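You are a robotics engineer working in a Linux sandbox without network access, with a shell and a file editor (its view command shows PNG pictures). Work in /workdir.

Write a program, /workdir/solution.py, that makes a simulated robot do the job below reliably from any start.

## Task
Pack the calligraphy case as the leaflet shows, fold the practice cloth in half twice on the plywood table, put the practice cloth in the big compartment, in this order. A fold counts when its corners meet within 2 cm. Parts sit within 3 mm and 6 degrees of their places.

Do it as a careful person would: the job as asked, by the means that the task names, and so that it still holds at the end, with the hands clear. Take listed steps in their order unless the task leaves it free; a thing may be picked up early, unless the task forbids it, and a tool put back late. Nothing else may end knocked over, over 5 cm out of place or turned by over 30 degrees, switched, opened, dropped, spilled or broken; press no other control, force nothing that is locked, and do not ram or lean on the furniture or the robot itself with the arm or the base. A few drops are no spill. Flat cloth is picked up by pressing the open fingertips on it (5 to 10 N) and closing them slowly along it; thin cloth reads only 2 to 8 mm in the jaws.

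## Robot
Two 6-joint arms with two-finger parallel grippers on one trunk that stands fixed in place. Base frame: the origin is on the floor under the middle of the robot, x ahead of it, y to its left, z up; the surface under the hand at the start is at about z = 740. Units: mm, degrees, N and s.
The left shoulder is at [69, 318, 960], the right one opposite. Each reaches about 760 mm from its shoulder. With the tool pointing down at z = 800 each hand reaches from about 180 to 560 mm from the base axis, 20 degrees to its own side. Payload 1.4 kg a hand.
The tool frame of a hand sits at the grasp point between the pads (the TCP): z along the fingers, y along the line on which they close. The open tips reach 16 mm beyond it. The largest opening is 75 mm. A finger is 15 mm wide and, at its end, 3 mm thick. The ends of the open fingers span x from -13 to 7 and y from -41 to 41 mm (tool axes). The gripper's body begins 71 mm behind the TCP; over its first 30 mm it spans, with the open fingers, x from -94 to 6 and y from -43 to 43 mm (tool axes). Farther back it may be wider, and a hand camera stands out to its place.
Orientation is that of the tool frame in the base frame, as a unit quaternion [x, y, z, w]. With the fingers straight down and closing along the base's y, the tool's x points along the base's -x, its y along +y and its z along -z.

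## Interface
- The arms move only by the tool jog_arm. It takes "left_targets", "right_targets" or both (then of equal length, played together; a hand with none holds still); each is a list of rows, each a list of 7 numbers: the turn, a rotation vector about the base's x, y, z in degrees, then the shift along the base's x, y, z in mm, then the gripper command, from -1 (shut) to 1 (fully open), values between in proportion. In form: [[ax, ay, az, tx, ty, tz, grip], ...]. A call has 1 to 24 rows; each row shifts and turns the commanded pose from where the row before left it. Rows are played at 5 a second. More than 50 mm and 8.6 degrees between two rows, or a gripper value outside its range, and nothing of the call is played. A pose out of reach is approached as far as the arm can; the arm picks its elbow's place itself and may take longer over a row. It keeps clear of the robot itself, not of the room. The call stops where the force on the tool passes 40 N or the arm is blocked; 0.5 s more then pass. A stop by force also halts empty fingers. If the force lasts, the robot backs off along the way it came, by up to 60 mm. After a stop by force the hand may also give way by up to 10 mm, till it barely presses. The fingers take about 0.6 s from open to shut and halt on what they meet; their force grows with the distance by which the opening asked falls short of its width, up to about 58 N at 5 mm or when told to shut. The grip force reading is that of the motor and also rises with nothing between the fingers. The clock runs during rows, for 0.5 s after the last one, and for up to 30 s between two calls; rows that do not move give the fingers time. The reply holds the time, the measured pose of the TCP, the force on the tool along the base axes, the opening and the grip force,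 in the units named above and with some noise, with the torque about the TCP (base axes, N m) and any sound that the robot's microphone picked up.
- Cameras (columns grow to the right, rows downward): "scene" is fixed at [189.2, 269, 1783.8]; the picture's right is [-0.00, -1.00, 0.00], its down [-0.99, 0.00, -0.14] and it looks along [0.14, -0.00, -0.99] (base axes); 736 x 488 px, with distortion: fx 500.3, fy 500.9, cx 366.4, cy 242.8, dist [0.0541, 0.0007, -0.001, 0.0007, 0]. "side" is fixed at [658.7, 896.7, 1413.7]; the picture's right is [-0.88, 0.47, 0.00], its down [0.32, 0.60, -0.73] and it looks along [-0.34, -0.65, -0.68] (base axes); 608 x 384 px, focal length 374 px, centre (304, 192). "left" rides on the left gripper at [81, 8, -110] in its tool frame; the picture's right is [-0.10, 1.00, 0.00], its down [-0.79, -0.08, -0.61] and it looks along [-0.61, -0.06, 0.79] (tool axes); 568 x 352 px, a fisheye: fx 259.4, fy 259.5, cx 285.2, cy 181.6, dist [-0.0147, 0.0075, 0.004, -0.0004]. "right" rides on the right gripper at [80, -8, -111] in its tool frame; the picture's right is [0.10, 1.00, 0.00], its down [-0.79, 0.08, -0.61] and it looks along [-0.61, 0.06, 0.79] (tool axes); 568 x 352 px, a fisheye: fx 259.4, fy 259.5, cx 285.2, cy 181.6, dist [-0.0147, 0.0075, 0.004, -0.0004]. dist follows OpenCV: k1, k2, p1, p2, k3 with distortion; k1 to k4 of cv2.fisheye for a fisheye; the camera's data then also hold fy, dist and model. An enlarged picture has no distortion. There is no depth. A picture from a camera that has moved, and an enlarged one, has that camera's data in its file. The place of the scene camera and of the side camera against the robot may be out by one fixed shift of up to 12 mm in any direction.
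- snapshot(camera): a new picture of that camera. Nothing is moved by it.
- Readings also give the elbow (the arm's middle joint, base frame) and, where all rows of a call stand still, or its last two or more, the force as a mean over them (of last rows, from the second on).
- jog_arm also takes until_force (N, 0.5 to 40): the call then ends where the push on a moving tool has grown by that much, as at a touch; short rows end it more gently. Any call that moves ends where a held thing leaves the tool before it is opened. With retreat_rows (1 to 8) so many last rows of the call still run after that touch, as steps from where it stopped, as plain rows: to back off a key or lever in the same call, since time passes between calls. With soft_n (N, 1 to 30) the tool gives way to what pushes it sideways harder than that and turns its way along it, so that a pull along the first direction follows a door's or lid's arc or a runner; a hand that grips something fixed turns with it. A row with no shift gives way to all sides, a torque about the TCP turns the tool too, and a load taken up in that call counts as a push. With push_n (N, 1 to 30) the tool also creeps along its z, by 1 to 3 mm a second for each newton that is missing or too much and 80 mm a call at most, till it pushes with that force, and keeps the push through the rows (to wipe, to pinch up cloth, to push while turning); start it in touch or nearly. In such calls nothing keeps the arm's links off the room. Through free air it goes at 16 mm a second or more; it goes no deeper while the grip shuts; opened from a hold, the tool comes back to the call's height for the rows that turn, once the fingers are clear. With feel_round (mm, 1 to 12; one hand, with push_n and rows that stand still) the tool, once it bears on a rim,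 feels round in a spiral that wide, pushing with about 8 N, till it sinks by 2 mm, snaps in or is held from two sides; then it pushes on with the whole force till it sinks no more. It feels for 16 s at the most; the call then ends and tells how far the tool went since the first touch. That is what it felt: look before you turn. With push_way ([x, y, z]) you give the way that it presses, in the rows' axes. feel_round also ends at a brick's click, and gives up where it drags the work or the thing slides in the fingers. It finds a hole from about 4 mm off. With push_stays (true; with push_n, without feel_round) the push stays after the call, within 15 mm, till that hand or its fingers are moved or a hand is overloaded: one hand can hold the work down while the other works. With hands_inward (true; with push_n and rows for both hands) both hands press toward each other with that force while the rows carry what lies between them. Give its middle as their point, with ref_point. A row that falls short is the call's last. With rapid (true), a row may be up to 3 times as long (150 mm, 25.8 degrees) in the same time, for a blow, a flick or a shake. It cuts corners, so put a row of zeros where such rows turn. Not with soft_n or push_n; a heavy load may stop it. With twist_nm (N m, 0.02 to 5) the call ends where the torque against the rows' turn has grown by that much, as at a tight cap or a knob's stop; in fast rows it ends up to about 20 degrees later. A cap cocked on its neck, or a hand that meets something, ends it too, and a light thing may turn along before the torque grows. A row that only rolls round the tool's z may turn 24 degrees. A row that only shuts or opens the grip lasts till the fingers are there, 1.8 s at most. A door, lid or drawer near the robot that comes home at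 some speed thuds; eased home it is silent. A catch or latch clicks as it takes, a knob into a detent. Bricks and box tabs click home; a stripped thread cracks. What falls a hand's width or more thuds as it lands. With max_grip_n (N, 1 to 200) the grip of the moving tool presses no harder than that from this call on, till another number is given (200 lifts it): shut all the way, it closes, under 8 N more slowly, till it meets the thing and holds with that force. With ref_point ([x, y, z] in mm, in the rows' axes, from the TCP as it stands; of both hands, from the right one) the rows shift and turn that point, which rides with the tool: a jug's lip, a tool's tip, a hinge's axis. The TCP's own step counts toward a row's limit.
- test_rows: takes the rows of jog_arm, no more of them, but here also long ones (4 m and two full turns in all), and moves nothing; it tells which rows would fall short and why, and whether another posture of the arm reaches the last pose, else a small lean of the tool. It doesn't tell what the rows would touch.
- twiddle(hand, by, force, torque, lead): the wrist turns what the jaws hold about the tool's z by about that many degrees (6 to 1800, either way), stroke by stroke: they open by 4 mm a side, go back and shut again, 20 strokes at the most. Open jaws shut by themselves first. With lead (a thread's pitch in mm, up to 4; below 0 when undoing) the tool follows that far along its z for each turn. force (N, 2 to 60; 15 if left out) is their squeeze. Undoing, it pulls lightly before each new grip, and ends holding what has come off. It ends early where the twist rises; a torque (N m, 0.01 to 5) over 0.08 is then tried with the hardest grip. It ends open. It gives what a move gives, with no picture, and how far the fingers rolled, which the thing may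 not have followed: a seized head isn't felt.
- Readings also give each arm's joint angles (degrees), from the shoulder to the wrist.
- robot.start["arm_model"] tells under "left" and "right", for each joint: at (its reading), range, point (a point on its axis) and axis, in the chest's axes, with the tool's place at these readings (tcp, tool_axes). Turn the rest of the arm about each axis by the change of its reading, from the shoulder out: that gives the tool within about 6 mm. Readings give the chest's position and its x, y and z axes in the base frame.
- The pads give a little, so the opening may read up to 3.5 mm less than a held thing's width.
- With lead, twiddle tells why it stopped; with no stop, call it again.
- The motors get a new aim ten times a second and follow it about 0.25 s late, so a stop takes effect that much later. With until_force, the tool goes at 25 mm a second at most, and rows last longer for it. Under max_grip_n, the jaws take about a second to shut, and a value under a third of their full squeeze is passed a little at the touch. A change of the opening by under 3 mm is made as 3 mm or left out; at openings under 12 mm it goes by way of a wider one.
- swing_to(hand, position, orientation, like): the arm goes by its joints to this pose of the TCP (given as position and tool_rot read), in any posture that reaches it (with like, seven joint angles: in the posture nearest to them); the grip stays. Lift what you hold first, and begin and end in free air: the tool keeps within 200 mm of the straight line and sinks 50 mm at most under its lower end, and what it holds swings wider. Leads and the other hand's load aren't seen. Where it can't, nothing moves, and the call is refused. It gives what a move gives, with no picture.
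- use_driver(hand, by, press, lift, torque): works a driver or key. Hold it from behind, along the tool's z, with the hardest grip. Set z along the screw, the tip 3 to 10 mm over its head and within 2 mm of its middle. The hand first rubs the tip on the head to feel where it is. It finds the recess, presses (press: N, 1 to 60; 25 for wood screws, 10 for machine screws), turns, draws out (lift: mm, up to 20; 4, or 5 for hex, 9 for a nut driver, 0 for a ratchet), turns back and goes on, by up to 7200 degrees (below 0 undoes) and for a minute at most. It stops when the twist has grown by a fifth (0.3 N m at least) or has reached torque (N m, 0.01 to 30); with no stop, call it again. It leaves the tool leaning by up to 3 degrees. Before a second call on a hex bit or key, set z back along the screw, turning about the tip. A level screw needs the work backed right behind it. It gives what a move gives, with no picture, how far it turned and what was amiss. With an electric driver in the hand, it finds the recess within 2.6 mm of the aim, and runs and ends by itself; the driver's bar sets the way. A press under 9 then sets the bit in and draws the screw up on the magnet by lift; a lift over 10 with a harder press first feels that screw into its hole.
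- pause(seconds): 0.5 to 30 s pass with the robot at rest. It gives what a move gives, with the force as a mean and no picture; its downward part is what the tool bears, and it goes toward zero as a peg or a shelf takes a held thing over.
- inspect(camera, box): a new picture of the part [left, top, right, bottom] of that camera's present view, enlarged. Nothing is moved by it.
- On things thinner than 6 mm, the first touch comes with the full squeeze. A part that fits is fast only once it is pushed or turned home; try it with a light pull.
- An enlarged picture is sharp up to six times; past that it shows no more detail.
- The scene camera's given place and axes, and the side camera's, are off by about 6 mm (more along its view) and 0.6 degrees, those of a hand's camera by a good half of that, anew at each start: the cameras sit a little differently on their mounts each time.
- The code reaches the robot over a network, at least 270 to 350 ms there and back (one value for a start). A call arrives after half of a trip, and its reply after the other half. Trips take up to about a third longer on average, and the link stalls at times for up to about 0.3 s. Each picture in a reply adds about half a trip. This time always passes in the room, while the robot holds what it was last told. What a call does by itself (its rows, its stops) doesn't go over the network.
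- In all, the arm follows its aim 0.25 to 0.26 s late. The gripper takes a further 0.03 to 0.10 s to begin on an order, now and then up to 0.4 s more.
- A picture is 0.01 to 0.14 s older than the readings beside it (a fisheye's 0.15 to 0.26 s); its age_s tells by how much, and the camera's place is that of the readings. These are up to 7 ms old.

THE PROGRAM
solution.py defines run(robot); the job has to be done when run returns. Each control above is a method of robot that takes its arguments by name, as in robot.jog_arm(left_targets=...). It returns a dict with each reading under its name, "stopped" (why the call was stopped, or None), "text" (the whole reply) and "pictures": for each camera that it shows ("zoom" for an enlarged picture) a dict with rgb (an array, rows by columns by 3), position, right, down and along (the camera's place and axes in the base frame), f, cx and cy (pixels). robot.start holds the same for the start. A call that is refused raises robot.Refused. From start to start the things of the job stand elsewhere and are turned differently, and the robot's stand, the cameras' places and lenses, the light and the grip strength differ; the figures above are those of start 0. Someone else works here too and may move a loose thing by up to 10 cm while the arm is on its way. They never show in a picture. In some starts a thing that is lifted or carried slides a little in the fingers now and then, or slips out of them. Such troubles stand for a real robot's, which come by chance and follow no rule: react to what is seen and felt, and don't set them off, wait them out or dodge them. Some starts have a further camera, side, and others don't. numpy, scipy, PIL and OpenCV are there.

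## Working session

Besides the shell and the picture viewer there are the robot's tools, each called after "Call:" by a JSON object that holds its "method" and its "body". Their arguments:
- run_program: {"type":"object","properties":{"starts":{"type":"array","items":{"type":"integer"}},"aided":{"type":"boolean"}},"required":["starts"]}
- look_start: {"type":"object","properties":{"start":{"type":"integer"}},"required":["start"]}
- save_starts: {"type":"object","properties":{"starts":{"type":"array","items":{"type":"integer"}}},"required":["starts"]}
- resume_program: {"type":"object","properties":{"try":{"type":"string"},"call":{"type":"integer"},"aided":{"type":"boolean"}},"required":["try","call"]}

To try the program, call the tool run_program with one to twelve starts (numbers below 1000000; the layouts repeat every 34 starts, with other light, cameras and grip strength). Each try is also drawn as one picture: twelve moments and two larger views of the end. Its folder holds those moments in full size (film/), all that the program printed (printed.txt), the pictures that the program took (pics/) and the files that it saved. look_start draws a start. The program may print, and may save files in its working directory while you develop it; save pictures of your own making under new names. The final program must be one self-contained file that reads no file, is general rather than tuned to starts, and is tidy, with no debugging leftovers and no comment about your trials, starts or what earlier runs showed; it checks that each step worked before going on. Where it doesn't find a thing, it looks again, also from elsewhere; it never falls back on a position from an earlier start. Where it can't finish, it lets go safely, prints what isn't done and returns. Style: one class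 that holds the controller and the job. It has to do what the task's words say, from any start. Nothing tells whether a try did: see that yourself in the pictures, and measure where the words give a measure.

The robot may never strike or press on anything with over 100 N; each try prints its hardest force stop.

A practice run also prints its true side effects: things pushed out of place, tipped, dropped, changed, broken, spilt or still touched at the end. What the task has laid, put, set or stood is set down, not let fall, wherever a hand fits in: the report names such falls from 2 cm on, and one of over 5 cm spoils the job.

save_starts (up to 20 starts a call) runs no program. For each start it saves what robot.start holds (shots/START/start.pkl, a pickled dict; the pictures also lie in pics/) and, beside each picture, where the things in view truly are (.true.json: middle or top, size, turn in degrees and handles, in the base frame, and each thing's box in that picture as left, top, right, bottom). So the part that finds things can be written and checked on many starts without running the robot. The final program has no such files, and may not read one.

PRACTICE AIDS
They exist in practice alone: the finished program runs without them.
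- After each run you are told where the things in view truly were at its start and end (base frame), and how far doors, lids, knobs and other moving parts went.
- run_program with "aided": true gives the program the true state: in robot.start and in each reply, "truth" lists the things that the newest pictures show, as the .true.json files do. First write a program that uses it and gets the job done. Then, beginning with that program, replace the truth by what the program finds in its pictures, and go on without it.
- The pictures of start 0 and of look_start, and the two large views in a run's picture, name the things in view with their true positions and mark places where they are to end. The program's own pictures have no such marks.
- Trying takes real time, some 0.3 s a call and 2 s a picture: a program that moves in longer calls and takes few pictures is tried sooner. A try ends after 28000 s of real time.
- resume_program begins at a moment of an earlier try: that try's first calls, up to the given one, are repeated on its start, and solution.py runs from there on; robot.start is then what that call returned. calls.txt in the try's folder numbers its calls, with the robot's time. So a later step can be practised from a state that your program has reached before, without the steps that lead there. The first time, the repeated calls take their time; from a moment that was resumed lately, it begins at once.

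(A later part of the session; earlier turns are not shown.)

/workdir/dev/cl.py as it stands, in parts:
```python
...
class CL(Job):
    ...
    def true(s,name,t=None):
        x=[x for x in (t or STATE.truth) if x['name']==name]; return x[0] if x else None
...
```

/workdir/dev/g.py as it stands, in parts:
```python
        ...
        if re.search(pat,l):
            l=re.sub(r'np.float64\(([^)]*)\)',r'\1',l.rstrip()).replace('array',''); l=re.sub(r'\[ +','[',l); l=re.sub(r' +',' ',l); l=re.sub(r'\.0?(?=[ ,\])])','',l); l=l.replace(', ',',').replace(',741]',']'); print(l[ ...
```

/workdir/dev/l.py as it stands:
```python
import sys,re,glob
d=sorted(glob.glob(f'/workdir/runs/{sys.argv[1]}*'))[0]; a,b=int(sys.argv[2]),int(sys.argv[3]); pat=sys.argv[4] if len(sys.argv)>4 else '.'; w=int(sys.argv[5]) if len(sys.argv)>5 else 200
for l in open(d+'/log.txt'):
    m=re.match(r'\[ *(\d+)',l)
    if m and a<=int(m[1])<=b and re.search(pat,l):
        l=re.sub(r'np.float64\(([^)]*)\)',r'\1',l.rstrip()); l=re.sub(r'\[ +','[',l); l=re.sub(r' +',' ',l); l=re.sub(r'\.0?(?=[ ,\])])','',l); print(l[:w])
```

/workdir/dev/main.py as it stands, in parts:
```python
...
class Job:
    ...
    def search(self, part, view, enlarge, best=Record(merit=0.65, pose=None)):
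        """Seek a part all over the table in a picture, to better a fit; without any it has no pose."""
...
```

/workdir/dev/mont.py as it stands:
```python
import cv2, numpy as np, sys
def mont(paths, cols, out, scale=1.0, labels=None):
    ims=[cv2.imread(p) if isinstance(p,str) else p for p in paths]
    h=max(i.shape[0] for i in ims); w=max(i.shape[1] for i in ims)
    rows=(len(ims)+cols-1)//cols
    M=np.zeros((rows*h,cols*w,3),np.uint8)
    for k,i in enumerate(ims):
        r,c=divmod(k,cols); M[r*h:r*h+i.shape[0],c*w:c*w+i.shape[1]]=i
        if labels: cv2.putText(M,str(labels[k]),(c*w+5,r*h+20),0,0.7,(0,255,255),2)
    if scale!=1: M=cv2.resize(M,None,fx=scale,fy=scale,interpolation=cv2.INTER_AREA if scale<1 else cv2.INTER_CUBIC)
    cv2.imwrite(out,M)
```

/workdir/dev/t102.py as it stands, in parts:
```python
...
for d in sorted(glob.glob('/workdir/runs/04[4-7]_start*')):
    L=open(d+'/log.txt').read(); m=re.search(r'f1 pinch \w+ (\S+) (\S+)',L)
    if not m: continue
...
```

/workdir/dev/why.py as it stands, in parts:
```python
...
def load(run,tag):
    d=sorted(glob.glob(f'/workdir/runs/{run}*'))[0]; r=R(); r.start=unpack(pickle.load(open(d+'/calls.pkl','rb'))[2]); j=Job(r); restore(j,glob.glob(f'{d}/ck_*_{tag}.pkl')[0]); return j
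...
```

```bash
cd /workdir && cat src/37_search.py
```

```text
# ------------------------------------------------------------------------------- recognising parts

# Each colour's log red over green, log blue over green and log brightness, and their spreads.
COLOURS = {
    'plywood': ((0.17, -0.26, 0.0), (0.03, 0.04, 0.25)),
    'grey': ((0.0, 0.02, -0.08), (0.03, 0.045, 0.22)),
    'felt': ((0.73, -0.06, -0.45), (0.07, 0.04, 0.35)),
    'bamboo': ((0.19, -0.37, -0.28), (0.03, 0.04, 0.2)),
    'white': ((0.03, -0.01, 0.3), (0.03, 0.04, 0.2)),
    'ebony': ((0.21, -0.04, -0.88), (0.06, 0.04, 0.22)),
    'tuft': ((0.31, -0.35, -0.35), (0.04, 0.05, 0.2)),
    'brass': ((0.24, -0.85, -0.3), (0.08, 0.2, 0.6)),
    'paste': ((1.0, 0.01, -0.6), (0.13, 0.04, 0.25)),
    'slate': ((0.0, 0.07, -0.95), (0.04, 0.04, 0.28)),
    'blue': ((-0.24, 0.53, -0.45), (0.09, 0.13, 0.35)),
    'rosewood': ((0.36, -0.08, -0.62), (0.08, 0.05, 0.22)),
    'jade': ((-0.12, -0.21, -0.2), (0.06, 0.07, 0.35)),
    'black': ((0.01, 0.01, -1.35), (0.06, 0.06, 0.35)),
    'cream': ((0.07, -0.17, -0.1), (0.03, 0.05, 0.3)),
}
# What some of them also look like, in shade or lit by the red felt.
SHADES = {'white': ['grey'], 'black': ['ebony', 'slate'], 'slate': ['ebony', 'black']}


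def tints(rgb):
    red, green, blue = np.moveaxis(np.log(rgb + np.float32(3)), -1, 0)
    return np.stack([red - green, blue - green, (red + green + blue) / 3], -1)


def white_point(view, case):
    """The tints of a neutral grey in a picture, judged by the plywood, first by that round the case."""
    middle, plywood = origin(case.pose)[:2], np.array(COLOURS['plywood'][0])
    table = plan_view(view, middle - (190, 320), middle + (190, 620), TABLE, 4)
    white = np.array([0.0, -0.04, 4.7])
    for rgb, width in ((table, 1.5), (table, 1), (view.picture['rgb'][::3, ::3], 0.6)):
        tint = tints(rgb).reshape(-1, 3)
        near = (np.abs(tint - white - plywood) < width * np.array([0.08, 0.1, 0.6])).all(1)
        if near.sum() > 50:
            white = np.median(tint[near], 0) - plywood
    return white


def likeness(rgb, white, names):
    """How likely each pixel is to have one of the named colours rather than another."""
    tint = (tints(rgb) - white).astype(np.float32)
    odds = {name: (1 + (((tint - np.float32(mean)) / np.float32(spread)) ** 2).sum(-1) / 8) ** -5
            for name, (mean, spread) in COLOURS.items()}
    return np.nan_to_num(sum(odds[name] for name in names) / (sum(odds.values()) + 1e-3))


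def find_slab(view, length, width, z, trait, sides=4, low=(60, -700), high=(860, 950)):
    """The pose of the rectangle at whose sides a trait of the colours rises most, going inward.

    With three sides, the rectangle's far side does not count.
    """
    cell = 3.0
    tint = cv2.GaussianBlur(trait(plan_view(view, low, high, TABLE + z, cell)), (0, 0), 0.8)
    centre = (tint.shape[1] / 2, tint.shape[0] / 2)
    a, b = round(length / cell / 2), round(width / cell / 2)
    best = None
    for yaw in range(-30, 31, 2):
        spin = cv2.getRotationMatrix2D(centre, -yaw, 1)
        image = cv2.warpAffine(tint, spin, tint.shape[::-1], borderValue=np.nan)
        score = 1
        for axis, sign in ((0, 1), (1, 1), (1, -1), (0, -1))[:sides]:
            rise = sign * (np.roll(image, -1, axis) - np.roll(image, 1, axis))
            side = cv2.blur(np.nan_to_num(np.clip(rise, 0, 0.25), nan=0.04), ((2 * b, 1), (1, 2 * a))[axis])
            score = score * np.roll(side + 0.1 * (4 - sides) * axis, sign * (a, b)[axis], axis)
        score[:a + 1] = score[-a - 1:] = score[:, :b] = score[:, -b:] = 0
        row, column = np.unravel_index(score.argmax(), score.shape)
        if best is None or score.max() > best[0]:
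            place = cv2.invertAffineTransform(spin) @ (column, row, 1)
            best = score.max(), shift([*(low + cell * place[::-1]), TABLE]) @ turn(Z, yaw)
    return best[1]


def find_leaflet(view, case):
    """The pose of the leaflet's foot, where the plywood meets white paper behind the case."""
    def paper(rgb):
        return likeness(rgb, view.white, ['white']) / 10 - likeness(rgb, view.white, ['plywood']) / 5

    x, y = origin(case.pose)[:2]
    slab = find_slab(view, 30, 420, 5, paper, 3, (x + 135, y - 300), (x + 380, y + 900))
    return slab @ shift((-15, 0, 0))


def shadow(view, points, z):
    """Where the points appear on the plane at height z."""
    eye = origin(eye_pose(view))
    return (eye + (points - eye) * ((z - eye[2]) / (points[:, 2] - eye[2]))[:, None])[:, :2]


def find_table(view, things):
    """The corners of the table top on which these things stand, as far as it is seen."""
    cell, low = 4.0, np.array([100.0, -700.0])
    wood = likeness(plan_view(view, low, (900, 950), TABLE, cell), view.white, ['plywood', 'bamboo'])
    wood = cv2.morphologyEx(np.uint8(wood > 0.5), cv2.MORPH_OPEN, np.ones((3, 3)))
    cover(wood, (np.vstack([apply(t.pose, t.shape.points)[:, :2] for t in things]) - low) / cell, 1)
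    _, labels, sizes, _ = cv2.connectedComponentsWithStats(cv2.dilate(wood, np.ones((9, 9))))
    cells = np.argwhere(wood * (labels == 1 + sizes[1:, cv2.CC_STAT_AREA].argmax()))
    return low + cell * cells[ConvexHull(cells).vertices]


def colour_plan(colours, view, low, high, z, cell, others):
    """A plan of where the colours show, with the other bodies blanked, but for case and board."""
    plan = likeness(plan_view(view, low, high, z, cell), view.white, colours).astype(np.float32)
    for body in others:
        if not any(body.shape is shape for shape in (CASE, BOARD, RAILS)):
            cover(plan, (shadow(view, apply(body.pose, body.shape.points), z) - low) / cell, 0)
    return plan


def colour_spots(part, view, table, others, count=5):
    """The places on the table where the part's main colour shows most."""
    cell, z, low = 3.0, TABLE + 20, table.min(0)
    size = np.sort(np.ptp(part.shape.points, axis=0))
    plan = colour_plan(part.colours[:1], view, low, table.max(0), z, cell, others)
    blobs = cv2.GaussianBlur(plan, (0, 0), size[1] / 4 / cell)
    blobs -= cv2.GaussianBlur(plan, (0, 0), size[1] / cell)
    blobs *= cv2.erode(cover(np.zeros_like(blobs), (table - low) / cell, 1), np.ones((13, 13)),
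                       borderValue=0)
    spots = []
    for _ in range(count):
        row, column = np.unravel_index(blobs.argmax(), blobs.shape)
        spots.append(np.array([*(low + cell * np.array([row, column])), z]))
        cv2.circle(blobs, (int(column), int(row)), round(size[2] * 0.7 / cell), -1, -1)
    return spots


def likely_stances(part, expected):
    """A paperweight looks much the same on its side, so it is taken to rest as it did, or upright."""
    if not part.shape.polished:
        return part.stances
    was = 0 if expected is None else np.abs(np.array(part.stances)[:, 2, :3] @ expected[2, :3]).argmax()
    return [part.stances[k] for k in ((0,), (1, 0), (2,))[was]]


def guesses(part, view, spot, reach, cell, field, others, expected=None):
    """Poses within reach of a spot at which the part's silhouette fits its colours, best first."""
    half = 1.3 * part.radius + 12
    low, high = spot[:2] - half - reach, spot[:2] + half + reach + cell
    plan = colour_plan(part.colours, view, low, high, spot[2], cell, others)
    ring = np.ones((2 * round(4 / cell) + 1,) * 2, np.uint8)
    floor = spot[2] - headroom(field, spot)
    found = []
    for number, stance in enumerate(likely_stances(part, expected)):
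        repeats = part.symmetry if stance[2, 2] > 0.5 else 2 if part.symmetry else 1
        for yaw in np.arange(0, 360 / repeats, 4 if part.radius > 60 else 9) if repeats else [0]:
            pose = turn(Z, yaw) @ stance
            pose = shift([*spot[:2], floor - apply(pose, part.shape.points)[:, 2].min()]) @ pose
            inside = np.zeros((int(2 * half / cell),) * 2, np.float32)
            for solid in part.shape.solids:
                cover(inside, (shadow(view, apply(pose, solid), spot[2]) - spot[:2] + half) / cell, 1)
            around = cv2.dilate(inside, ring) - inside
            pattern = inside / max(inside.sum(), 1) - around / max(around.sum(), 1)
            score = cv2.matchTemplate(plan, pattern, cv2.TM_CCORR)
            slide = np.array(np.unravel_index(score.argmax(), score.shape)) * cell - reach
            found.append(Record(score=score.max(), stance=number, pose=shift([*slide, 0]) @ pose))
    return sorted(found, key=lambda guess: -guess.score)


def squared(pose, way, axis=None):
    """The pose turned the shortest way till one of its axes, or the given one, points that way."""
    axes = np.hstack([pose[:3, :3], -pose[:3, :3]]).T
    axis = axes[(axes @ way).argmax()] if axis is None else axis
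    turned = pose.copy()
    turned[:3, :3] = Rotation.align_vectors([way], [axis])[0].as_matrix() @ pose[:3, :3]
    return turned


def visible(view, points, bodies):
    """The pixels of those points that are in the picture and that no body hides."""
    points = points[in_picture(view, project(view, points))]
    for body in [*bodies, *riders(view)]:
        points = points[~hidden(body, origin(eye_pose(view)), points)]
    return project(view, points)


def agreement(part, view, others):
    """How much of the part's visible surface has its colours in the picture."""
    points = apply(part.pose, part.skin[::1 + len(part.skin) // 400])
    if part.shape.polished:
        top = squared(part.pose, UP)[2, :3] @ part.pose[:3, :3].T
        points = points[points @ top > (points @ top).max() - 1]
    uv = visible(view, points, [part, *others])
    if len(uv) < 10:
        return 0.0
    colours = {name for colour in part.colours for name in [colour, *SHADES.get(colour, ())]}
    return likeness(sample(view.picture['rgb'], uv[None]), view.white, colours).mean()


def groove_side(part, view, others):
    """How much darker a line shows where the seal's groove belongs than at its other end."""
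    across, depths = np.linspace(-7, 7, 8), []
    ring = np.array([p for a in across for s in (10, -10) for p in ((a, s, 0), (s, a, 0))])
    for end in (1, -1):
        profile = []
        for z in np.arange(19, 25.6, 0.5):
            uv = visible(view, apply(part.pose, ring + end * z * UP), [part, *others])
            profile.append(np.log(sample(view.image, uv[None]).mean()) if len(uv) > 3 else np.nan)
        profile = np.array(profile)
        dips = np.minimum(profile[:-6], profile[6:]) - profile[3:-3]
        depths.append(np.nan_to_num(dips).max())
    return depths[0] - depths[1]


def judged(part, view, fit, others):
    edges, colour = fit.share[0] * min(1, fit.count[0] / 20), agreement(part, view, others)
    return Record(pose=part.pose, edges=edges, colour=colour, merit=edges * (0.4 + colour ** 0.5))


def grounded(part, pose, floor):
    return lift(floor - apply(pose, part.shape.points)[:, 2].min()) @ pose


def sunk(part, field):
    """How deep a part is in the field, not counting the edges of steps."""
    return -headroom(-widened(-field, 4), apply(part.pose, part.skin)).min()


def supports(part, pose, field):
    """The ways in which a part near a step may rest, as poses and floors: on it, under it, leaning."""
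    level = squared(pose, UP)
    around = apply(level, 1.4 * part.skin)
    floors = around[:, 2] - headroom(field, around)
    high = floors > floors.min() + 2
    if not high.any():
        return []
    pivot = shift(origin(level)) @ turn(Z, heading(around[high].mean(0) - around[~high].mean(0)))
    return [(level, np.median(floors[high])),
            *((pivot @ turn(Y, -lean) @ inverse(pivot) @ level, floors.min()) for lean in (0, 9, 17, 25))]


def fit_resting(part, view, pose, reach, field, others, floor=None):
    """Fit a part that rests on the field, from a pose that is up to reach mm off.

    With a floor given, it keeps about the lean of that pose.
    """
    def rest(pose):
        return settled(part, squared(pose, UP), field) if floor is None else grounded(part, pose, floor)

    scale = view.picture['f'] / norm(origin(pose) - origin(eye_pose(view)))
    spacing = max(2.5, 2 * scale)
    part.pose = rest(pose)
    steps = project(view, origin(part.pose) + np.diag([1.0, 1, 0]))
    slide = best_slide(view, [part], reach * scale, others, spacing)
    part.pose = shift([*np.linalg.solve((steps[:2] - steps[2]).T, slide), 0]) @ part.pose
    for reaches in ([4 * scale, 3 * scale, 2 * scale], [1.5 * scale, 3, 2]):
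        part.pose = rest(part.pose)
        lean = 0.5 if np.abs(part.pose[2, :3]).max() > 0.999 else 4
        doubt = doubt_about(part.pose, shift(origin(part.pose)), [lean, lean, 8, 8, 8, 0.3 + lean / 4])
        fit = align([view], [part], [unknown(part, doubt)], np.maximum(reaches, 2), others, spacing)
    found = judged(part, view, fit, others)
    if floor is not None:
        afloat = floor - origin(part.pose)[2] + headroom(widened(field, 4), origin(part.pose))
        found.merit *= 0.6 if max(sunk(part, field), afloat) > 2.5 else 1 - lean / 40
    return found


def fit_in_place(part, view, pose, field, others):
    """Fit a part that is about at this pose, whatever it rests on."""
    part.pose = pose
    doubt = doubt_about(pose, shift(origin(pose)), [1.5, 1.5, 2, 1.5, 1.5, 0.7])
    fit = align([view], [part], [unknown(part, doubt)], [6, 4, 3, 2], others, 3)
    return judged(part, view, fit, others)


def best_of(fits):
    return max(fits, key=lambda fit: fit.merit)


def fit_from(part, view, ranked, field, others):
    """The best fit that comes of a few guesses at one stance, with more tries where it is poor."""
    starts = []
    for guess in ranked:
        if len(starts) < 3 and all(norm(untwist(inverse(pose) @ guess.pose)[:3]) > 12 for pose in starts):
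            starts.append(guess.pose)
    best = best_of(fit_resting(part, view, pose, 7, field, others) for pose in starts)
    if best.edges > 0.85 or best.colour < 0.2:
        return best
    turned = shift(origin(best.pose)) @ turn(Z, (-6, 6)) @ shift(-origin(best.pose)) @ best.pose
    best = best_of([best, *(fit_resting(part, view, pose, 5, field, others) for pose in turned)])
    return best_of([best, *(fit_resting(part, view, pose, 10, field, others, floor)
                            for pose, floor in supports(part, best.pose, field))])


def recognise(part, view, spot, reach, field, others, expected=None):
    """The best fit of a part within reach of a spot, where the part is then put."""
    fits = []
    if expected is not None:
        fits = [fit_resting(part, view, expected, 5, field, others),
                fit_in_place(part, view, expected, field, others)]
        for fit in fits:
            fit.merit += 0.04
    if all(fit.merit < 0.95 for fit in fits):
        ranked = guesses(part, view, spot, reach, 1.5, field, others, expected)
        ranked = [guess for guess in ranked if guess.score >= ranked[0].score - 0.3]
        fits += [fit_from(part, view, [guess for guess in ranked if guess.stance == stance], field, others)
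                 for stance in {guess.stance for guess in ranked}]
    best = best_of(fits)
    part.pose = best.pose
    ground = height_field([body for body in others if body is not part.base]) if part.base else field
    part.pose = lift(max(0.0, sunk(part, ground))) @ part.pose
    if part.name == 'seal':
        if expected is not None and expected[:3, 2] @ part.pose[:3, 2] < 0:
            part.pose = part.pose @ turn(Y, 180)
        if groove_side(part, view, others) < -0.04:
            part.pose = part.pose @ turn(Y, 180)
    return Record(pose=part.pose, merit=best.merit, fits=fits)


def twins(part):
    """The poses in which the part looks as it does now."""
    if 'brush' in part.name:
        return part.pose @ turn(X, np.arange(360))
    poses = part.pose @ turn(Z, np.arange(0, 360, 360 / (part.symmetry or 720)))
    return np.concatenate([poses, poses @ turn(X, 180)]) if part.name == 'paperweight' else poses


def nearest_twin(part, like):
    poses = twins(part)
    return poses[np.einsum('nij,ij->n', poses[:, :3, :3], like[:3, :3]).argmax()]


def in_stance(part):
    """The twin of the part's pose that is nearest to one of its stances."""
    poses = twins(part)
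    return poses[(poses[:, 2, :3] @ np.array(part.stances)[:, 2, :3].T).max(1).round(6).argmax()]


def headroom_needed(part, T):
    """How far above a grasp the fingertips are clear of the part."""
    tips = apply(T, [(x, y, 16) for x in (-6, 6) for y in (-20, 20)])
    return float(np.clip(apply(part.pose, part.shape.points)[:, 2].max() - tips[:, 2].min() + 3, 8, 22))
```

```bash
cd /workdir && cat > dev/s.py <<'EOF'
"""short story of a run: python dev/s.py RUN_startK from to"""
import sys,re,glob
d=sorted(glob.glob(f'/workdir/runs/{sys.argv[1]}*'))[0]; a,b=(int(sys.argv[2]),int(sys.argv[3])) if len(sys.argv)>2 else (0,9999); pat=sys.argv[4] if len(sys.argv)>4 else 'PLAN|PICK|INSERT|PACKED|RAKE|SURVEY|dest|recognise|STOP|REFUSED|##'
for l in open(d+'/log.txt'):
    m=re.match(r'\[ *(\d+) +(\d+)\] *(.*)',l)
    if m and a<=int(m[1])<=b and re.search(pat,m[3]):
        l=re.sub(r'np.float64\(([^)]*)\)',r'\1',m[3]); l=re.sub(r'\[ +','[',l); l=re.sub(r' +',' ',l); l=re.sub(r'\.0?(?=[ ,\])])','',l)
        l=re.sub(r'\[\((0\.\d+|1|0), [\d.]+\)(, \([\d., ]+\))*\] ','',l); l=re.sub(r' q \[.*','',l); l=re.sub(r'cpu [\d.]+ ','',l); l=l.replace('recognise','rec').replace(', ',',')
        print(m[1],l[:int(sys.argv[5]) if len(sys.argv)>5 else 170])
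EOF
for s in 288 305 293 273 279 280 304 287 290 298 303 272; do echo -n "$s: "; python dev/s.py 059_start$s 0 9999 'PACKED' | awk '{printf "%s ",$1}'; echo " picks $(grep -c PICK runs/059_start$s/log.txt) insF $(grep -c 'INSERT.*False' runs/059_start$s/log.txt) aims $(grep -c 'aim mm' runs/059_start$s/log.txt)"; done; echo; python dev/s.py 059_start272 140 999; echo; python dev/s.py 059_start273 190 999; tail -5 runs/059_start273/log.txt | cut -c1-250
```

```text
288:  picks 2 insF 0 aims 4
305:  picks 2 insF 0 aims 1
293: 139  picks 6 insF 0 aims 12
273: 88 265  picks 7 insF 2 aims 40
279: 90 132 187 305 354 415 473 545 589 649  picks 21 insF 1 aims 71
280: 87 130 208 314 391 469 522 584 634 686  picks 23 insF 0 aims 63
304: 104 150 208 358 433 484 564 628 752 811  picks 28 insF 1 aims 77
287: 104 144 195 711 761 831 880  picks 20 insF 5 aims 173
290: 88 182 231 341 392 447 517 579 628 676  picks 22 insF 2 aims 67
298: 87 149 207 259 311 365 454  picks 27 insF 0 aims 40
303: 96 144 196 437  picks 10 insF 2 aims 72
272: 92 138  picks 7 insF 0 aims 5

142 rec paperweight merit 1.37 [360.3 675.8 749.4] yaw -6.4 lean 0.6 moved [-0.1 -0.3 0.4] true [([363,670,748],84,90),([473,623,758],-90,0)]
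150 rec paperweight merit 1.35 [360.8 674.6 748 ] yaw -6.8 lean 90 moved [0.4 -1.2 -1.4] true [([363,668,748],84,90),([473,623,758],-90,0)]
150 PICK paperweight False gap 33.7
151 PLAN paperweight left grasp [17.5 8.5 0 ] cost 12 151 tool [378 672 757] tilt 45
153 rec paperweight merit 1.27 [360.2 675 748.2] yaw -6.1 lean 90 moved [-0.5 0.5 0.1] true [([363,668,748],84,90),([473,623,758],-90,0)]
159 PICK paperweight True gap 17.8
161 dest [65 135 49] yaw 120 lean 90 False
174 rec paperweight merit 0.92 [462.3 1.8 789 ] yaw -162.3 lean 90 moved [-0.5 4.4 -2.1] true [([464,-2,789],30,90),([473,623,758],-90,0)]
175 PLAN paperweight left grasp [-8 0 11.2] cost 0 67 tool [458 12 797] tilt 60
179 rec paperweight merit 0.55 [481.8 -0.4 753 ] yaw 89.9 lean 0 moved [19.5 -2.2 -36 ] true [([464,-2,789],30,90),([473,623,758],-90,0)]
179 rec paperweight merit 1.16 [946.1 38.2 749 ] yaw 169.9 lean 0 moved None true [([464,-2,789],30,90),([473,623,758],-90,0)]
179 PICK paperweight False gap 45.1
179 PLAN none paperweight
181 ## end

228 INSERT brown brush False
230 dest [0 95 10] yaw -30 lean 0 False
240 rec brown brush merit 1.01 [401.1 -189.6 750.1] yaw -29.8 lean 0 moved [2.8 0.5 -15 ] true [([404,-195,750],-119,90)]
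241 PLAN brown brush right grasp [-8 0 11.5] cost 0 12 tool [394 -186 762] tilt 0
243 rec brown brush merit 0.97 [401.1 -189.4 750.5] yaw -29.6 lean 0.3 moved [-0 0.2 0.4] true [([404,-195,750],-119,90)]
248 PICK brown brush True gap 10.6
250 dest [0.5 -39 27.5] yaw -0 lean 0 True
262 INSERT brown brush True
265 rec brown brush merit 0.98 [397.7 -325 763 ] yaw -0.4 lean 0 moved [0.8 -1 0 ] true [([401,-330,763],-90,90)]
265 PACKED brown brush beside 1.30 above 0.08
266 PLAN paperweight left grasp [0 -0 10.5] cost 0 36 tool [439 496 769] tilt 0
269 rec paperweight merit 1.40 [439.2 496.7 758 ] yaw 171.9 lean 0.1 moved [0.3 0.6 0 ] true [([324,514,755],175,8),([436,490,758],83,0)]
275 PICK paperweight True gap 15.8
277 dest [-65 135 13] yaw 30 lean 0 False
289 ## end
[284   431] gap left 31.6 -> 31.5
[285   433] move left  to [ 327.9 -163.1  831.8] err [-0.7  4.1 -7.5] [ 1.5  0.5 -0. ] lead [-0.1 -2.7  1.8 -0.6  0.7  0.1] gap 31.5
[288   445] move left  to [250.3 521.3 998.1] err [-0.7  0.1  0.9] [0.2 0.6 0.1] lead [ 0.6 -1.5  1.   0.4  0.2  0.5] gap 31.5
[289   448] move right  to [ 243.8 -508.8  996.7] err [-0.1 -5.1 -2.1] [ 0.   0.2 -0.2] lead [ 0.2  0.1  1.4 -0.7  0.9  0.3] gap 29.8
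[289   448] ## end
```

```bash
cd /workdir && python dev/l.py 059_start273 100 135 'move|aim|hold|INSERT' 190
```

```text
[101 160] move left to [367.8 -172.5 786.3] err [-4.3 -3.3 3.4] [-0.5 0.2 -0.6] lead [0 1.3 0.4 -1.1 -0.2 0.5] gap 10.6
[103 160] hold left True [164] [0.8] change [0.11 -0 0.18 -0.01 -0.28 0.17] cpu 0.12 true [([394, -201, 779], -121, 90)] est [392.7 -196.2 778.4] yaw -31.3 lean 0.9
[104 163] move left to [367.8 -172.4 768.5] err [2.1 -2.3 6.2] [-1 -0.4 -0.1] lead [-0.5 1.8 -0.2 -0.1 1 0.7] gap 10.6
[105 165] move left to [367.8 -172.4 768.5] err [0.5 0.3 0.6] [-0.4 -0.2 -0.1] lead [-0.5 1.8 -1.1 0.3 0.9 0.8] gap 10.6
[106 167] move left to [367.8 -172.4 760 ] err [0.6 0.2 2.8] [-0.5 -0.1 0 ] lead [-0.6 2.1 -2.4 0.2 1 0.9] gap 10.6
[107 168] move left to [367.8 -172.4 758.5] err [1.2 -1.6 5.5] [-0.4 -0.4 0.1] lead [-0.4 1.7 -1 0.6 0.7 0 ] gap 10.6
[108 170] move left to [367.8 -172.4 756.5] err [1.3 -1.3 4.7] [-0.5 -0.3 0.2] lead [-0.1 1.7 0.2 -0.6 -0.7 -0.8] gap 10.6
[110 174] move left to [369.1 -175 806 ] err [1.2 4.8 -7.7] [0.8 0.4 0.1] lead [0 -1.5 -2.1 1.3 0 -0.4] gap 35.5
[111 174] recognise brown brush merit 0.95 [(0.78, 0.45), (0.85, 0.45), (0.52, 0.46)] [398.9 -189.5 751.6] yaw -29.9 lean 0.9 moved [0.2 1.8 1.6] true [([403, -196, 750], -120, 90)]
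[113 181] move left to [333.3 401.6 997.8] err [-2.8 1.8 4.8] [0 -0.2 0.5] lead [-0.2 -0.8 1.1 -0.1 -0.7 -0.5] gap 35.5
[114 184] move right to [391.8 -185.4 798 ] err [-2.4 1.5 -1.2] [0.3 0.7 0.3] lead [0.2 0.7 0.6 -1 0.3 -0.9] gap 45.4
[115 184] recognise brown brush merit 0.95 [(0.87, 0.42), (0.8, 0.41)] [399.8 -189.7 750.1] yaw -29.9 lean 0.1 moved [0.9 -0.2 -1.5] true [([403, -196, 750], -120, 90)]
[116 187] move right to [392.9 -185.7 775.2] err [0.5 -0.8 1.6] [-0 0.2 0.1] lead [0.5 1 1.1 -1.4 0.7 -0.9] gap 36.5
[117 189] move right to [392.9 -185.7 761.6] err [0.5 0.5 0.9] [-0 -0.2 -0.4] lead [0.3 1.2 0.7 -0.8 0.1 -0.3] gap 36.5
[120 192] hold right True [125] [0.95] change [0.3 -0 0.33 -0.21 -0.5 0.08] cpu 0.01 true [([403, -195, 750], -120, 90)] est [400.1 -189.5 750.2] yaw -30.7 lean 0.3
[121 194] move right to [393.4 -185 797.3] err [0.6 -0.1 0.5] [-0 0.2 -0.1] lead [-0.3 -1.5 -0.6 0.4 0 0.8] gap 10.6
[123 199] move right to [388.9 -323.5 809.6] err [-2.8 1.9 -0.5] [0.1 0.4 -0.9] lead [0.3 1.1 0.3 -0.9 0.6 0.3] gap 10.6
[124 199] hold right True [120] [0.95] change [-0.27 -0.03 -0.17 -0.7 0.54 3.79] beside 4.27 above 30.3 off [0.32 0.39 -0.73 -2 2.37 29.58] cpu 0.07 true [([398, -327, 796], -91, 90)] est [3
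[125 202] move right to [391.7 -324.2 790.3] err [0.8 -0.5 1.5] [-0.1 -0.3 0 ] lead [0.4 1.2 0.7 -0.8 -0.7 -0.8] gap 10.6
[126 202] hold right True [123] [0.81] change [0.04 -0 0.05 -0.02 -0.05 0.01] beside 5.27 above 16.1 off [-0.26 -1.47 0.03 4.91 -1.24 13.39] cpu 0.01 true [([404, -330, 780], -89, 89)] est [
[126 202] aim mm [9.73 0.23 0.95 -0.03]
[127 204] move right to [392.8 -324.3 792.1] err [-0 -1.2 0.2] [-0 -0 -0.1] lead [0.2 -0.1 -0.1 -0 0.8 -0.1] gap 10.6
[128 204] hold right True [123] [0.9] change [-0 0 0.09 -0 -0.03 -0.09] beside 5.05 above 16.3 off [0.13 -1.5 -0.09 4.82 -0.85 13.56] cpu 0.01 true [([404, -329, 780], -89, 89)] est [401.8 -
[128 204] aim mm [9.92 0.03 0.59 0.21]
[129 207] move right to [388.2 -323.9 781.4] err [-1.5 0.1 1.3] [0 -0.2 -0.2] lead [0.5 -0.8 0.1 -0.6 -0.8 -0.6] gap 10.6
[130 207] hold right True [124] [0.77] change [0.18 0.01 0.3 -1.22 -0.31 -4.33] beside 1.51 above 8.5 off [-0.2 -0.21 -0.57 -0.17 -0.46 8.11] cpu 0.07 true [([399, -329, 770], -90, 90)] est 
[131 210] move right to [390.6 -324 785.9] err [-1 -0.6 -1.1] [0.1 -0.2 -0.1] lead [0.6 1.2 0.1 -0.2 -0.8 -0.8] gap 10.6
[132 210] hold right True [119] [0.87] change [0.02 0.02 0.26 0.18 -0.11 -3.68] beside 3.39 above 17.4 off [-0.09 -1.49 -0.42 2.82 -1.09 14.66] cpu 0.06 true [([402, -330, 773], -89, 88)] es
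[132 210] aim mm [10.87 -2.43 1.2 0.82]
[133 212] move right to [392.2 -324.1 784.9] err [0.6 -0.3 0 ] [0.1 -0.2 0.1] lead [0.1 -0.1 -0.2 -0.5 0.7 0.5] gap 10.6
[134 212] hold right True [120] [0.85] change [0.07 0.02 0.19 0.31 -0.24 -3.12] beside 5.57 above 21.4 off [0.2 -2.13 0 5.19 -0.98 17.45] cpu 0.06 true [([404, -329, 773], -88, 88)] est [402
[134 212] aim mm [14.17 -1.57 0.66 0.04]
[135 214] move right to [394 -324.6 784.6] err [-1.7 -0.2 -0 ] [-0 0.4 -0.1] lead [0.1 -0.2 -0.2 -1 0.1 0 ] gap 10.6
```

```bash
cd /workdir && python dev/s.py 059_start287 195 720 'PLAN|PICK|INSERT|PACKED|RAKE|SURVEY|dest|STOP' 110; python dev/l.py 059_start287 250 275 'move|aim|hold|INSERT' 190
```

```text
195 PACKED paperweight beside 0.80 above 0.33
196 PLAN paperweight left grasp [-2.1 0 11.1] cost 0 36 tool [360 661 768] tilt 3
207 PICK paperweight True gap 15.6
209 dest [-0 60 13] yaw -120 lean 0 False
223 PLAN paperweight right grasp [0 -0 16] cost 2 11 tool [400 -72 769] tilt 0
234 PICK paperweight True gap 15.6
236 dest [56 -73 24.5] yaw 180 lean 0 True
295 INSERT paperweight False
297 dest [-65 60 13] yaw 120 lean 0 False
307 PLAN paperweight right grasp [-0 0 16] cost 2 11 tool [334 -74 769] tilt 0
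316 PICK paperweight True gap 15.6
318 dest [56 -73 24.5] yaw 0 lean 0 True
394 INSERT paperweight False
396 dest [-65 60 13] yaw -60 lean 0 False
408 PLAN paperweight right grasp [-0 0 16] cost 2 11 tool [334 -73 772] tilt 1
415 PICK paperweight True gap 15.6
417 dest [56 -73 24.5] yaw 0 lean 0 True
480 INSERT paperweight False
482 dest [-65 60 13] yaw -60 lean 0 False
492 PLAN paperweight right grasp [-0 0 16] cost 2 11 tool [334 -74 771] tilt 2
500 PICK paperweight True gap 15.6
502 dest [56 -73 24.5] yaw 0 lean 0 True
586 INSERT paperweight False
588 dest [0 95 13] yaw 90 lean 0 False
599 PLAN paperweight right grasp [-0 0 16] cost 2 11 tool [397 -38 769] tilt 0
607 PICK paperweight True gap 15.6
609 dest [56 -73 24.5] yaw 0 lean 0 True
670 INSERT paperweight False
672 dest [65 95 13] yaw -60 lean 0 False
683 PLAN paperweight right grasp [-0 0 16] cost 2 11 tool [463 -39 769] tilt 0
690 PICK paperweight True gap 15.6
692 dest [56 -73 24.5] yaw 0 lean 0 True
708 INSERT paperweight True
711 PACKED paperweight beside 1.19 above 0.47
712 PLAN paste pot left grasp [0 2.1 11.6] cost 0 36 tool [553 393 768] tilt 7
[250 433] hold right True [74] [0.97] change [-0.03 0.36 -0.05 0.14 -0.03 -0.11] beside 5.32 above 16 off [-0.29 0.85 -0.06 -5.15 0.6 15.26] cpu 0.02 true [([459, -213, 778], 89, 4), ([341, 
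[250 433] aim mm [9.91 0.77 1.66 0.05]
[251 435] move right to [458.7 -205 796.8] err [-1.5 -0.6 0.5] [0 0.3 -0.1] lead [0.1 -0.7 -0.6 0.8 0.6 -0.1] gap 15.6
[252 435] hold right True [74] [0.71] change [-0.09 -0.06 0.05 0.03 0.16 -0.01] beside 1.95 above 15.9 off [-0.9 0.12 -0.06 -1.69 -0.74 15.72] cpu 0.08 true [([456, -211, 779], 89, 3), ([341
[252 435] aim mm [9.88 -2.5 -0.42 0.08]
[253 438] move right to [458.6 -204.8 796.8] err [-0.3 -0.3 0.2] [-0.2 0 -0.1] lead [0 -0.8 -0.6 -0.2 0.3 0 ] gap 15.6
[254 438] hold right True [73] [0.74] change [-0.01 0.03 0.07 0.02 -0.03 0 ] beside 3.65 above 16 off [-0.94 0.42 -0.14 -3.31 -1.08 15.51] cpu 0.05 true [([458, -211, 779], 89, 4), ([341, -2
[254 438] aim mm [9.88 -0.79 -0.38 0.17]
[255 440] move right to [458.6 -204.8 796.8] err [-0.9 -0.1 -0 ] [-0.1 0.2 -0.1] lead [0 -0.8 -0.5 -0.4 0.1 0 ] gap 15.6
[256 440] hold right True [73] [0.71] change [-0.05 -0.01 -0.06 0 0.05 -0.01] beside 3.49 above 16 off [-1.01 0.37 -0.09 -3.15 -1.1 15.57] cpu 0.08 true [([457, -211, 779], 89, 4), ([341, -2
[256 440] aim mm [9.92 -0.95 -0.48 0.11]
[257 442] move right to [458.6 -204.8 796.8] err [0.3 -0.4 -0.1] [0 -0.2 -0.2] lead [0.1 -0.7 -0.7 -0.1 0.1 0.1] gap 15.6
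[258 442] hold right True [73] [0.74] change [-0 -0.02 0.05 -0.01 -0.04 -0.01] beside 4.69 above 16.3 off [-1.12 0.69 -0.14 -4.32 -1.2 15.59] cpu 0.08 true [([459, -211, 779], 89, 4), ([341,
[258 442] aim mm [10.1 0.2 -0.33 0.18]
[259 446] move right to [454.8 -205.7 779.3] err [1.7 1.2 9.6] [0.6 -0.1 -0.2] lead [0.6 1.2 1.2 -1.8 -1.1 -0.6] gap 15.6
[260 446] hold right True [74] [0.76] change [-0.02 0.9 0.21 0.08 0.07 -0.02] beside 2.21 above 9.2 off [-0.51 -0.78 -0.52 -1.84 -0.81 8.47] cpu 0.05 true [([456, -212, 772], 89, 2), ([341, 
[261 449] move right to [457.4 -205.1 794.4] err [1.1 0.2 2.1] [-0.1 -0.4 0.1] lead [0.4 0.7 0.3 -0.4 -0.4 -0.8] gap 15.6
[263 449] hold right True [74] [0.81] change [-0.02 0.42 -0.06 0.05 0.01 0.01] beside 3.90 above 14.5 off [0.01 0.68 0.01 -3.75 -0.58 14.01] cpu 0.01 true [([458, -212, 777], 89, 3), ([341, 
[263 449] aim mm [8.39 0.22 0.25 -0.01]
[264 453] move right to [454.5 -205.8 779.3] err [-0.1 -0.4 3.7] [-0.2 0.2 0.1] lead [0.1 0.7 0.9 -1.4 0.7 -0.1] gap 15.6
[265 453] hold right True [75] [0.97] change [0.02 -0.05 -0.02 0 -0.14 -0.11] beside 0.87 above 2.5 off [0.19 -0.22 0.12 0.44 0.59 2.31] cpu 0.01 true [([454, -213, 766], 89, 2), ([341, -213
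[266 457] move right to [457.3 -205 794.3] err [1.1 0.6 -1.2] [-0.1 -0.4 -0 ] lead [0.3 0.5 -0 0.3 -0.3 -0.7] gap 15.6
[267 457] hold right True [75] [0.75] change [-0.08 0.14 -0.02 0.07 0.15 0.01] beside 4.64 above 12.9 off [-0.14 1.18 -0.02 -4.31 -1.07 11.94] cpu 0.1 true [([459, -211, 775], 89, 4), ([341,
[267 457] aim mm [6.24 1.87 -0.11 0.04]
[268 459] move right to [456.9 -205 793.3] err [2 0.3 -0.1] [0.2 -0.6 0 ] lead [0.1 -0.6 -0.8 1.6 0 -0.1] gap 15.6
[269 459] hold right True [74] [0.78] change [-0.02 0.02 0.01 0.01 0 0.02] beside 4.35 above 12.8 off [-0.23 1.11 -0.02 -4.03 -1.01 11.86] cpu 0.08 true [([458, -211, 775], 89, 4), ([341, -2
[269 459] aim mm [6.13 1.62 -0.14 0.03]
[270 461] move right to [456.8 -205.1 793.2] err [1.4 -0.7 -0.4] [0.1 -0.2 -0.1] lead [0.2 -0.8 -0.5 1.4 0.1 -0 ] gap 15.6
[271 461] hold right True [73] [0.77] change [-0.04 0 -0.04 -0 0.04 0.01] beside 3.86 above 12.6 off [-0.34 0.98 -0.03 -3.62 -0.65 11.82] cpu 0.1 true [([458, -211, 775], 89, 4), ([341, -213
[271 461] aim mm [6.05 1.16 0.12 0.04]
[272 464] move right to [456.9 -205.4 793.2] err [0.6 -0.2 -0.3] [-0 -0.2 -0.1] lead [0 -0.7 -0.7 1.6 0.2 0.1] gap 15.6
[273 464] hold right True [73] [0.78] change [-0.02 -0 -0.02 -0.01 0.02 0 ] beside 3.10 above 12.6 off [-0.36 0.85 0.02 -2.89 -0.63 11.91] cpu 0.04 true [([457, -211, 775], 89, 3), ([341, -2
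[273 464] aim mm [6.08 0.4 -0.06 -0.01]
[274 467] move right to [454.5 -205.8 779.3] err [-1.3 0.3 3.6] [-0.3 0 0 ] lead [0.2 1.1 0.1 -0.7 -0.2 -0.6] gap 15.6
[275 467] hold right True [76] [0.97] change [0.08 -0.15 0.15 -0.04 -0.26 -0.12] beside 1.27 above 2.7 off [0.4 0.11 -0.23 0.73 0.78 2.59] cpu 0.01 true [([454, -213, 766], 89, 2), ([341, -2
```

```bash
cd /workdir && python dev/l.py 059_start273 276 285 'move|hold|dest' 200; echo; python dev/s.py 059_start304 205 360 'PLAN|PICK|INSERT|PACKED|RAKE|SURVEY|dest|STOP|rec' 200 | tail -9;  python dev/l.py 059_start304 350 358 'hold' 280; echo; python dev/s.py 059_start303 437 999 | cut -c1-200
```

```text
[276 415] move left to [441.3 497.8 803.1] err [-1.4 -0.1 -2.5] [-0.3 0.8 0.1] lead [-0.1 -2.9 -0.6 0.6 0.4 0 ] gap 15.8
[277 415] dest [-65 135 13] yaw 30 lean 0 False
[279 424] move left to [330.6 -150.8 787.9] err [-1.9 -6.4 6.9] [-1.3 -0.6 -0.5] lead [0.1 1.1 -2.2 0.3 -0 -0.6] gap 15.6
[282 426] hold left True [70] [1] change [-0.03 -8.29 -0.16 -1.85 0 7.92] cpu 0.07 true [([324, 514, 755], 175, 8), ([328, -160, 778], -61, 8)] est [324.3 -158.1 773 ] yaw 29.1 lean 8.9
[283 428] move left to [324 -157.9 778.8] err [3.7 -4.8 9.5] [-1.4 -0.8 -0.2] lead [-0.2 0.8 0.3 -0.4 0.5 0.3] gap 15.6
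[285 433] move left to [327.9 -163.1 831.8] err [-0.7 4.1 -7.5] [1.5 0.5 -0 ] lead [-0.1 -2.7 1.8 -0.6 0.7 0.1] gap 31.5

327 PICK paperweight False gap 39.7
328 PLAN paperweight right grasp [0 -0 16] cost 2 11 tool [527 -139 770] tilt 1
331 rec paperweight merit 1.43 [527.5 -139.6 753.1] yaw 119.3 lean 0.1 moved [-0 0 -0.8] true [([391,-313,764],-90,0),([517,-145,753],-151,0)]
336 PICK paperweight True gap 15.5
338 dest [56 -73 24.5] yaw 180 lean 0 True
354 INSERT paperweight True
358 rec paperweight merit 1.28 [514 -307.9 764.8] yaw -179.1 lean 0.4 moved [-1.2 -0.3 0.3] true [([391,-313,764],-90,0),([500,-313,768],-89,5)]
358 PACKED paperweight beside 1.48 above 0.70
359 PLAN paste pot left grasp [-5.3 3.1 11.9] cost 0 43 tool [615 363 772] tilt 23
[350 587] hold right True [63] [1] change [-0.01 0.54 -0.17 0.29 0.09 0.19] beside 2.62 above 14.1 off [0.04 0.61 0.13 -2.47 0.31 13.58] cpu 0.02 true [([391, -313, 764], -90, 0), ([503, -314, 784], -90, 3)] est [517.7 -308 778.1] yaw -179.8 lean 0.6
[352 589] hold right True [62] [1] change [0.01 -0.04 -0.05 0.02 0.04 0.1 ] beside 2.95 above 14.1 off [-0.05 0.79 0.21 -2.74 0.39 13.45] cpu 0.02 true [([391, -313, 764], -90, 0), ([504, -314, 784], -90, 3)] est [517.9 -308 778 ] yaw -179.7 lean 0.8
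[354 592] hold right True [63] [0.98] change [0.04 -0.53 0.12 -0.37 -0.09 -0.12] beside 1.25 above -1.6 off [0.22 0.1 -0.08 1.24 0.11 -1.75] cpu 0.02 true [([391, -313, 764], -90, 0), ([500, -314, 769], -90, 4)] est [513.9 -307.8 762.7] yaw -180 lean 0.2

437 rec paperweight merit 1.31 [505.1 -208.1 765.4] yaw 179.1 lean 1.2 moved [0.6 -0.6 0.9] true [([505,-214,764],90,0),([391,-213,764],-90,0)]
437 PACKED paperweight beside 1.10 above 1.88
437 PLAN none paste pot
438 RAKE paste pot left [635 603 782] [546 570 782] tilt 30
442 rec paste pot merit 1.18 [641.9 608.7 759.4] yaw -4.2 lean 24.1 moved [0.8 0.7 -0.4] true [([633,602,759],-9,25)]
449 rec paste pot merit 0.46 [573.3 595.9 760 ] yaw -6.5 lean 0.1 moved [20.6 19.7 0.6] true [([569,582,772],-73,90)]
456 rec ink stone merit 1.14 [295.6 494.8 758.1] yaw 89.6 lean 16.9 moved None true [([289,487,758],0,17)]
457 rec pot cover merit 1.23 [605.6 522.9 763.6] yaw 0.9 lean 0.2 moved None true [([598,517,763],-90,0)]
458 rec stone cover merit 1.10 [624.4 433.3 758.2] yaw 90.3 lean 1 moved None true [([617,428,757],1,0)]
459 rec seal merit 1.13 [500.7 412.6 777 ] yaw 45.7 lean 0.2 moved None true [([495,407,777],136,0)]
460 rec ink bottle merit 0.99 [560.6 700.2 756.2] yaw -92.6 lean 90.7 moved None true [([551,694,756],-2,90)]
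460 SURVEY [('paste pot',None),('ink stone',[296,495,758]),('pot cover',[606,523,764]),('stone cover',[624,433,758]),('seal',[501,413,777]),('ink bottle',[561,700,756])]
462 rec paste pot merit 0.08 [600.8 598.1 760 ] yaw -0 lean 0 moved None true [([569,582,772],-73,90)]
477 rec paste pot merit 0.00 [599 595.5 760 ] yaw 0 lean 0 moved None true [([569,582,772],-73,90)]
479 ## end
```

```bash
cd /workdir && python dev/s.py 059_start298 454 520 | cut -c1-200; echo; python dev/s.py 059_start290 676 999 '##|STOP'; ls runs/059_start290/ | head -30; python - <<'EOF'
import json,glob
for f in glob.glob('/workdir/shots/0/*.true.json')+glob.glob('/workdir/shots/0/pics/*scene*.true.json'):
    print(f); d=json.load(open(f)); d=d if isinstance(d,list) else d.get('things',d)
    for x in d:
        if 'brush' in x['name'] or 'case' in x['name'] or 'compart' in x['name']: print(x)
    break
EOF
```

```text
454 rec pot cover merit 0.97 [487.6 -324.4 782 ] yaw -29.8 lean 0.4 moved [-0.6 -0.7 0.1] true [([483,-328,781],127,0)]
454 PACKED pot cover beside 0.91 above 0.24
454 PLAN none stone cover
455 RAKE stone cover left [583 568 779] [493 535 779] tilt 18
460 rec stone cover merit 0.99 [587.7 569.4 756.4] yaw 109.3 lean 15.3 moved [0.4 -0.1 0.8] true [([591,564,755],-160,14)]
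467 rec stone cover merit 0.16 [477.3 526.3 764.8] yaw 0.8 lean 8.7 moved [-21.1 -10.7 8.3] true [([590,575,755],-158,13)]
467 rec stone cover merit 1.13 [593.1 583.2 754.4] yaw 110.9 lean 11.5 moved None true [([590,575,755],-158,13)]
467 PLAN none stone cover
468 RAKE stone cover left [587 583 777] [514 522 777] tilt 24
471 rec stone cover merit 1.12 [588 581.9 755.4] yaw 111.6 lean 13.4 moved [-5.1 -1.3 1.1] true [([590,575,755],-158,13)]
478 rec stone cover merit 0.08 [510.7 517.4 757.5] yaw 111.7 lean 0 moved [-4.6 -3.4 2.1] true [([590,576,753],-157,18)]
478 rec stone cover merit 1.14 [595.6 586.5 753.6] yaw 112.7 lean 14.9 moved None true [([590,576,753],-157,18)]
478 PLAN none stone cover
479 RAKE stone cover left [589 587 777] [516 525 777] tilt 24
483 rec stone cover merit 1.23 [587.1 587.1 755 ] yaw 112.9 lean 19 moved [-8.5 0.6 1.4] true [([590,576,753],-157,18)]
490 rec stone cover merit 0.09 [521.7 525.3 757.5] yaw 110.2 lean 0 moved [7.4 -0.8 2.5] true [([589,569,749],-169,3)]
490 rec stone cover merit 0.98 [593.1 580.3 753.2] yaw 100.1 lean 14.2 moved None true [([589,569,749],-169,3)]
490 PLAN none stone cover
491 RAKE stone cover left [588 579 777] [516 518 777] tilt 18
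495 rec stone cover merit 0.99 [585.1 583.1 754.9] yaw 99.8 lean 15.1 moved [-7.9 2.8 1.6] true [([589,569,749],-169,3)]
502 rec stone cover merit 0.10 [524.8 514.8 757.5] yaw 89.9 lean 0 moved [12.5 -7.3 2.6] true [([584,563,749],-169,3)]
502 rec stone cover merit 0.91 [584 571.4 755.2] yaw 100.9 lean 15.5 moved None true [([584,563,749],-169,3)]
503 PLAN stone cover left grasp [-11.3 0 16.3] cost 2 118 ASKEW [25 -3 3 5 4 3] tool [585 558 766] tilt 46
507 rec stone cover merit 0.95 [578.3 563.2 757.7] yaw 99 lean 1.5 moved [-5.7 -8.2 2.4] true [([584,563,749],-169,3)]
507 PICK stone cover False gap 74.9
508 PLAN stone cover left grasp [-6.1 0 13.4] cost 0 81 ASKEW [-11 -0 6 1 -2 -3] tool [578 557 774] tilt 23
512 rec stone cover merit 0.93 [580.6 570.5 755.6] yaw 101.5 lean 15.7 moved [2.4 7.4 -2 ] true [([584,563,749],-169,3)]
512 PICK stone cover False gap 71.7
513 PLAN stone cover left grasp [-9.7 0 12.6] cost 0 112 ASKEW [25 -3 5 4 5 -0] tool [582 557 766] tilt 40
517 rec stone cover merit 0.73 [580.6 569 756.1] yaw 102.1 lean 19.5 moved [-0.1 -1.6 0.5] true [([584,563,749],-169,3)]
517 rec stone cover merit 0.87 [580.6 568.6 757.2] yaw 101.1 lean 8.3 moved None true [([584,563,749],-169,3)]
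517 rec stone cover merit 0.67 [812.4 816.6 748.5] yaw 53 lean 0 moved None true [([584,563,749],-169,3)]
517 rec stone cover merit 0.69 [811 814.7 748.5] yaw 53.1 lean 0 moved None true [([584,563,749],-169,3)]
517 PICK stone cover False gap 74.9
518 PLAN stone cover left grasp [-11.3 0 16.3] cost 2 119 ASKEW [25 -4 1 7 3 7] tool [583 557 762] tilt 48

676 ## packed
680 ## C [316,614] [582,-178] -47 
680 ## end
calls.pkl
calls.txt
ck_182_p2.pkl
ck_231_p3.pkl
ck_341_p4.pkl
ck_392_p5.pkl
ck_447_p6.pkl
ck_45_p0.pkl
ck_517_p7.pkl
ck_579_p8.pkl
ck_628_p9.pkl
ck_676_packed.pkl
ck_88_p1.pkl
film
film.png
log.txt
ov
pics
printed.txt
solution.py
x00_cloth.png
/workdir/shots/0/pics/000_scene.true.json
{'name': 'beige writing brush', 'centre': [413.0, 578.0, 764.0], 'size': [12.0, 12.0, 210.0], 'yaw': -90.0, 'tilt': 90, 'foot_top_z': [757.0, 771.0], 'box': [217, 155, 227, 256]}
{'name': 'brown writing brush', 'centre': [413.0, 538.0, 764.0], 'size': [12.0, 12.0, 210.0], 'yaw': -90.0, 'tilt': 90, 'foot_top_z': [757.0, 771.0], 'box': [238, 155, 247, 256]}
{'name': 'big compartment', 'top': [398.0, -45.0, 744.0], 'size': [174.0, 238.0], 'yaw': -90.0}
{'name': 'calligraphy case', 'centre': [398.0, -140.0, 753.0], 'size': [376.0, 250.0, 26.0], 'yaw': -90.0, 'tilt': 0, 'foot_top_z': [740.0, 766.0], 'box': [478, 147, 676, 273]}
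```

```bash
cd /workdir && ls runs/059_start290/film | head -20; ls runs/059_start272/ov | tail -3; ls runs/059_start298/ov | grep '04[67]\|050' | head -20; python dev/m.py 3 0.75 'runs/059_start290/x00_cloth.png' 'runs/059_start290/pics/003_scene.png' 'runs/059_start272/ov/0179*' ; cat dev/m.py
```

```text
00_0s.png
01_37s.png
02_88s.png
03_133s.png
04_190s.png
05_270s.png
06_417s.png
07_575s.png
08_712s.png
09_838s.png
10_1035s.png
11_1148s.png
0165_hold.jpg
0174_rec.jpg
0179_rec.jpg
0047_rec.jpg
0460_rec.jpg
0467_rec.jpg
0471_rec.jpg
0478_rec.jpg
0502_rec.jpg
0507_rec.jpg
import sys,glob,os; sys.path.insert(0,'/workdir/dev')
from mont import mont
fs=[f for a in sys.argv[3:] for f in sorted(glob.glob(a))]
mont(fs,int(sys.argv[1]),'/workdir/view/a.png',float(sys.argv[2]),[os.path.basename(f)[:-4] for f in fs])
```

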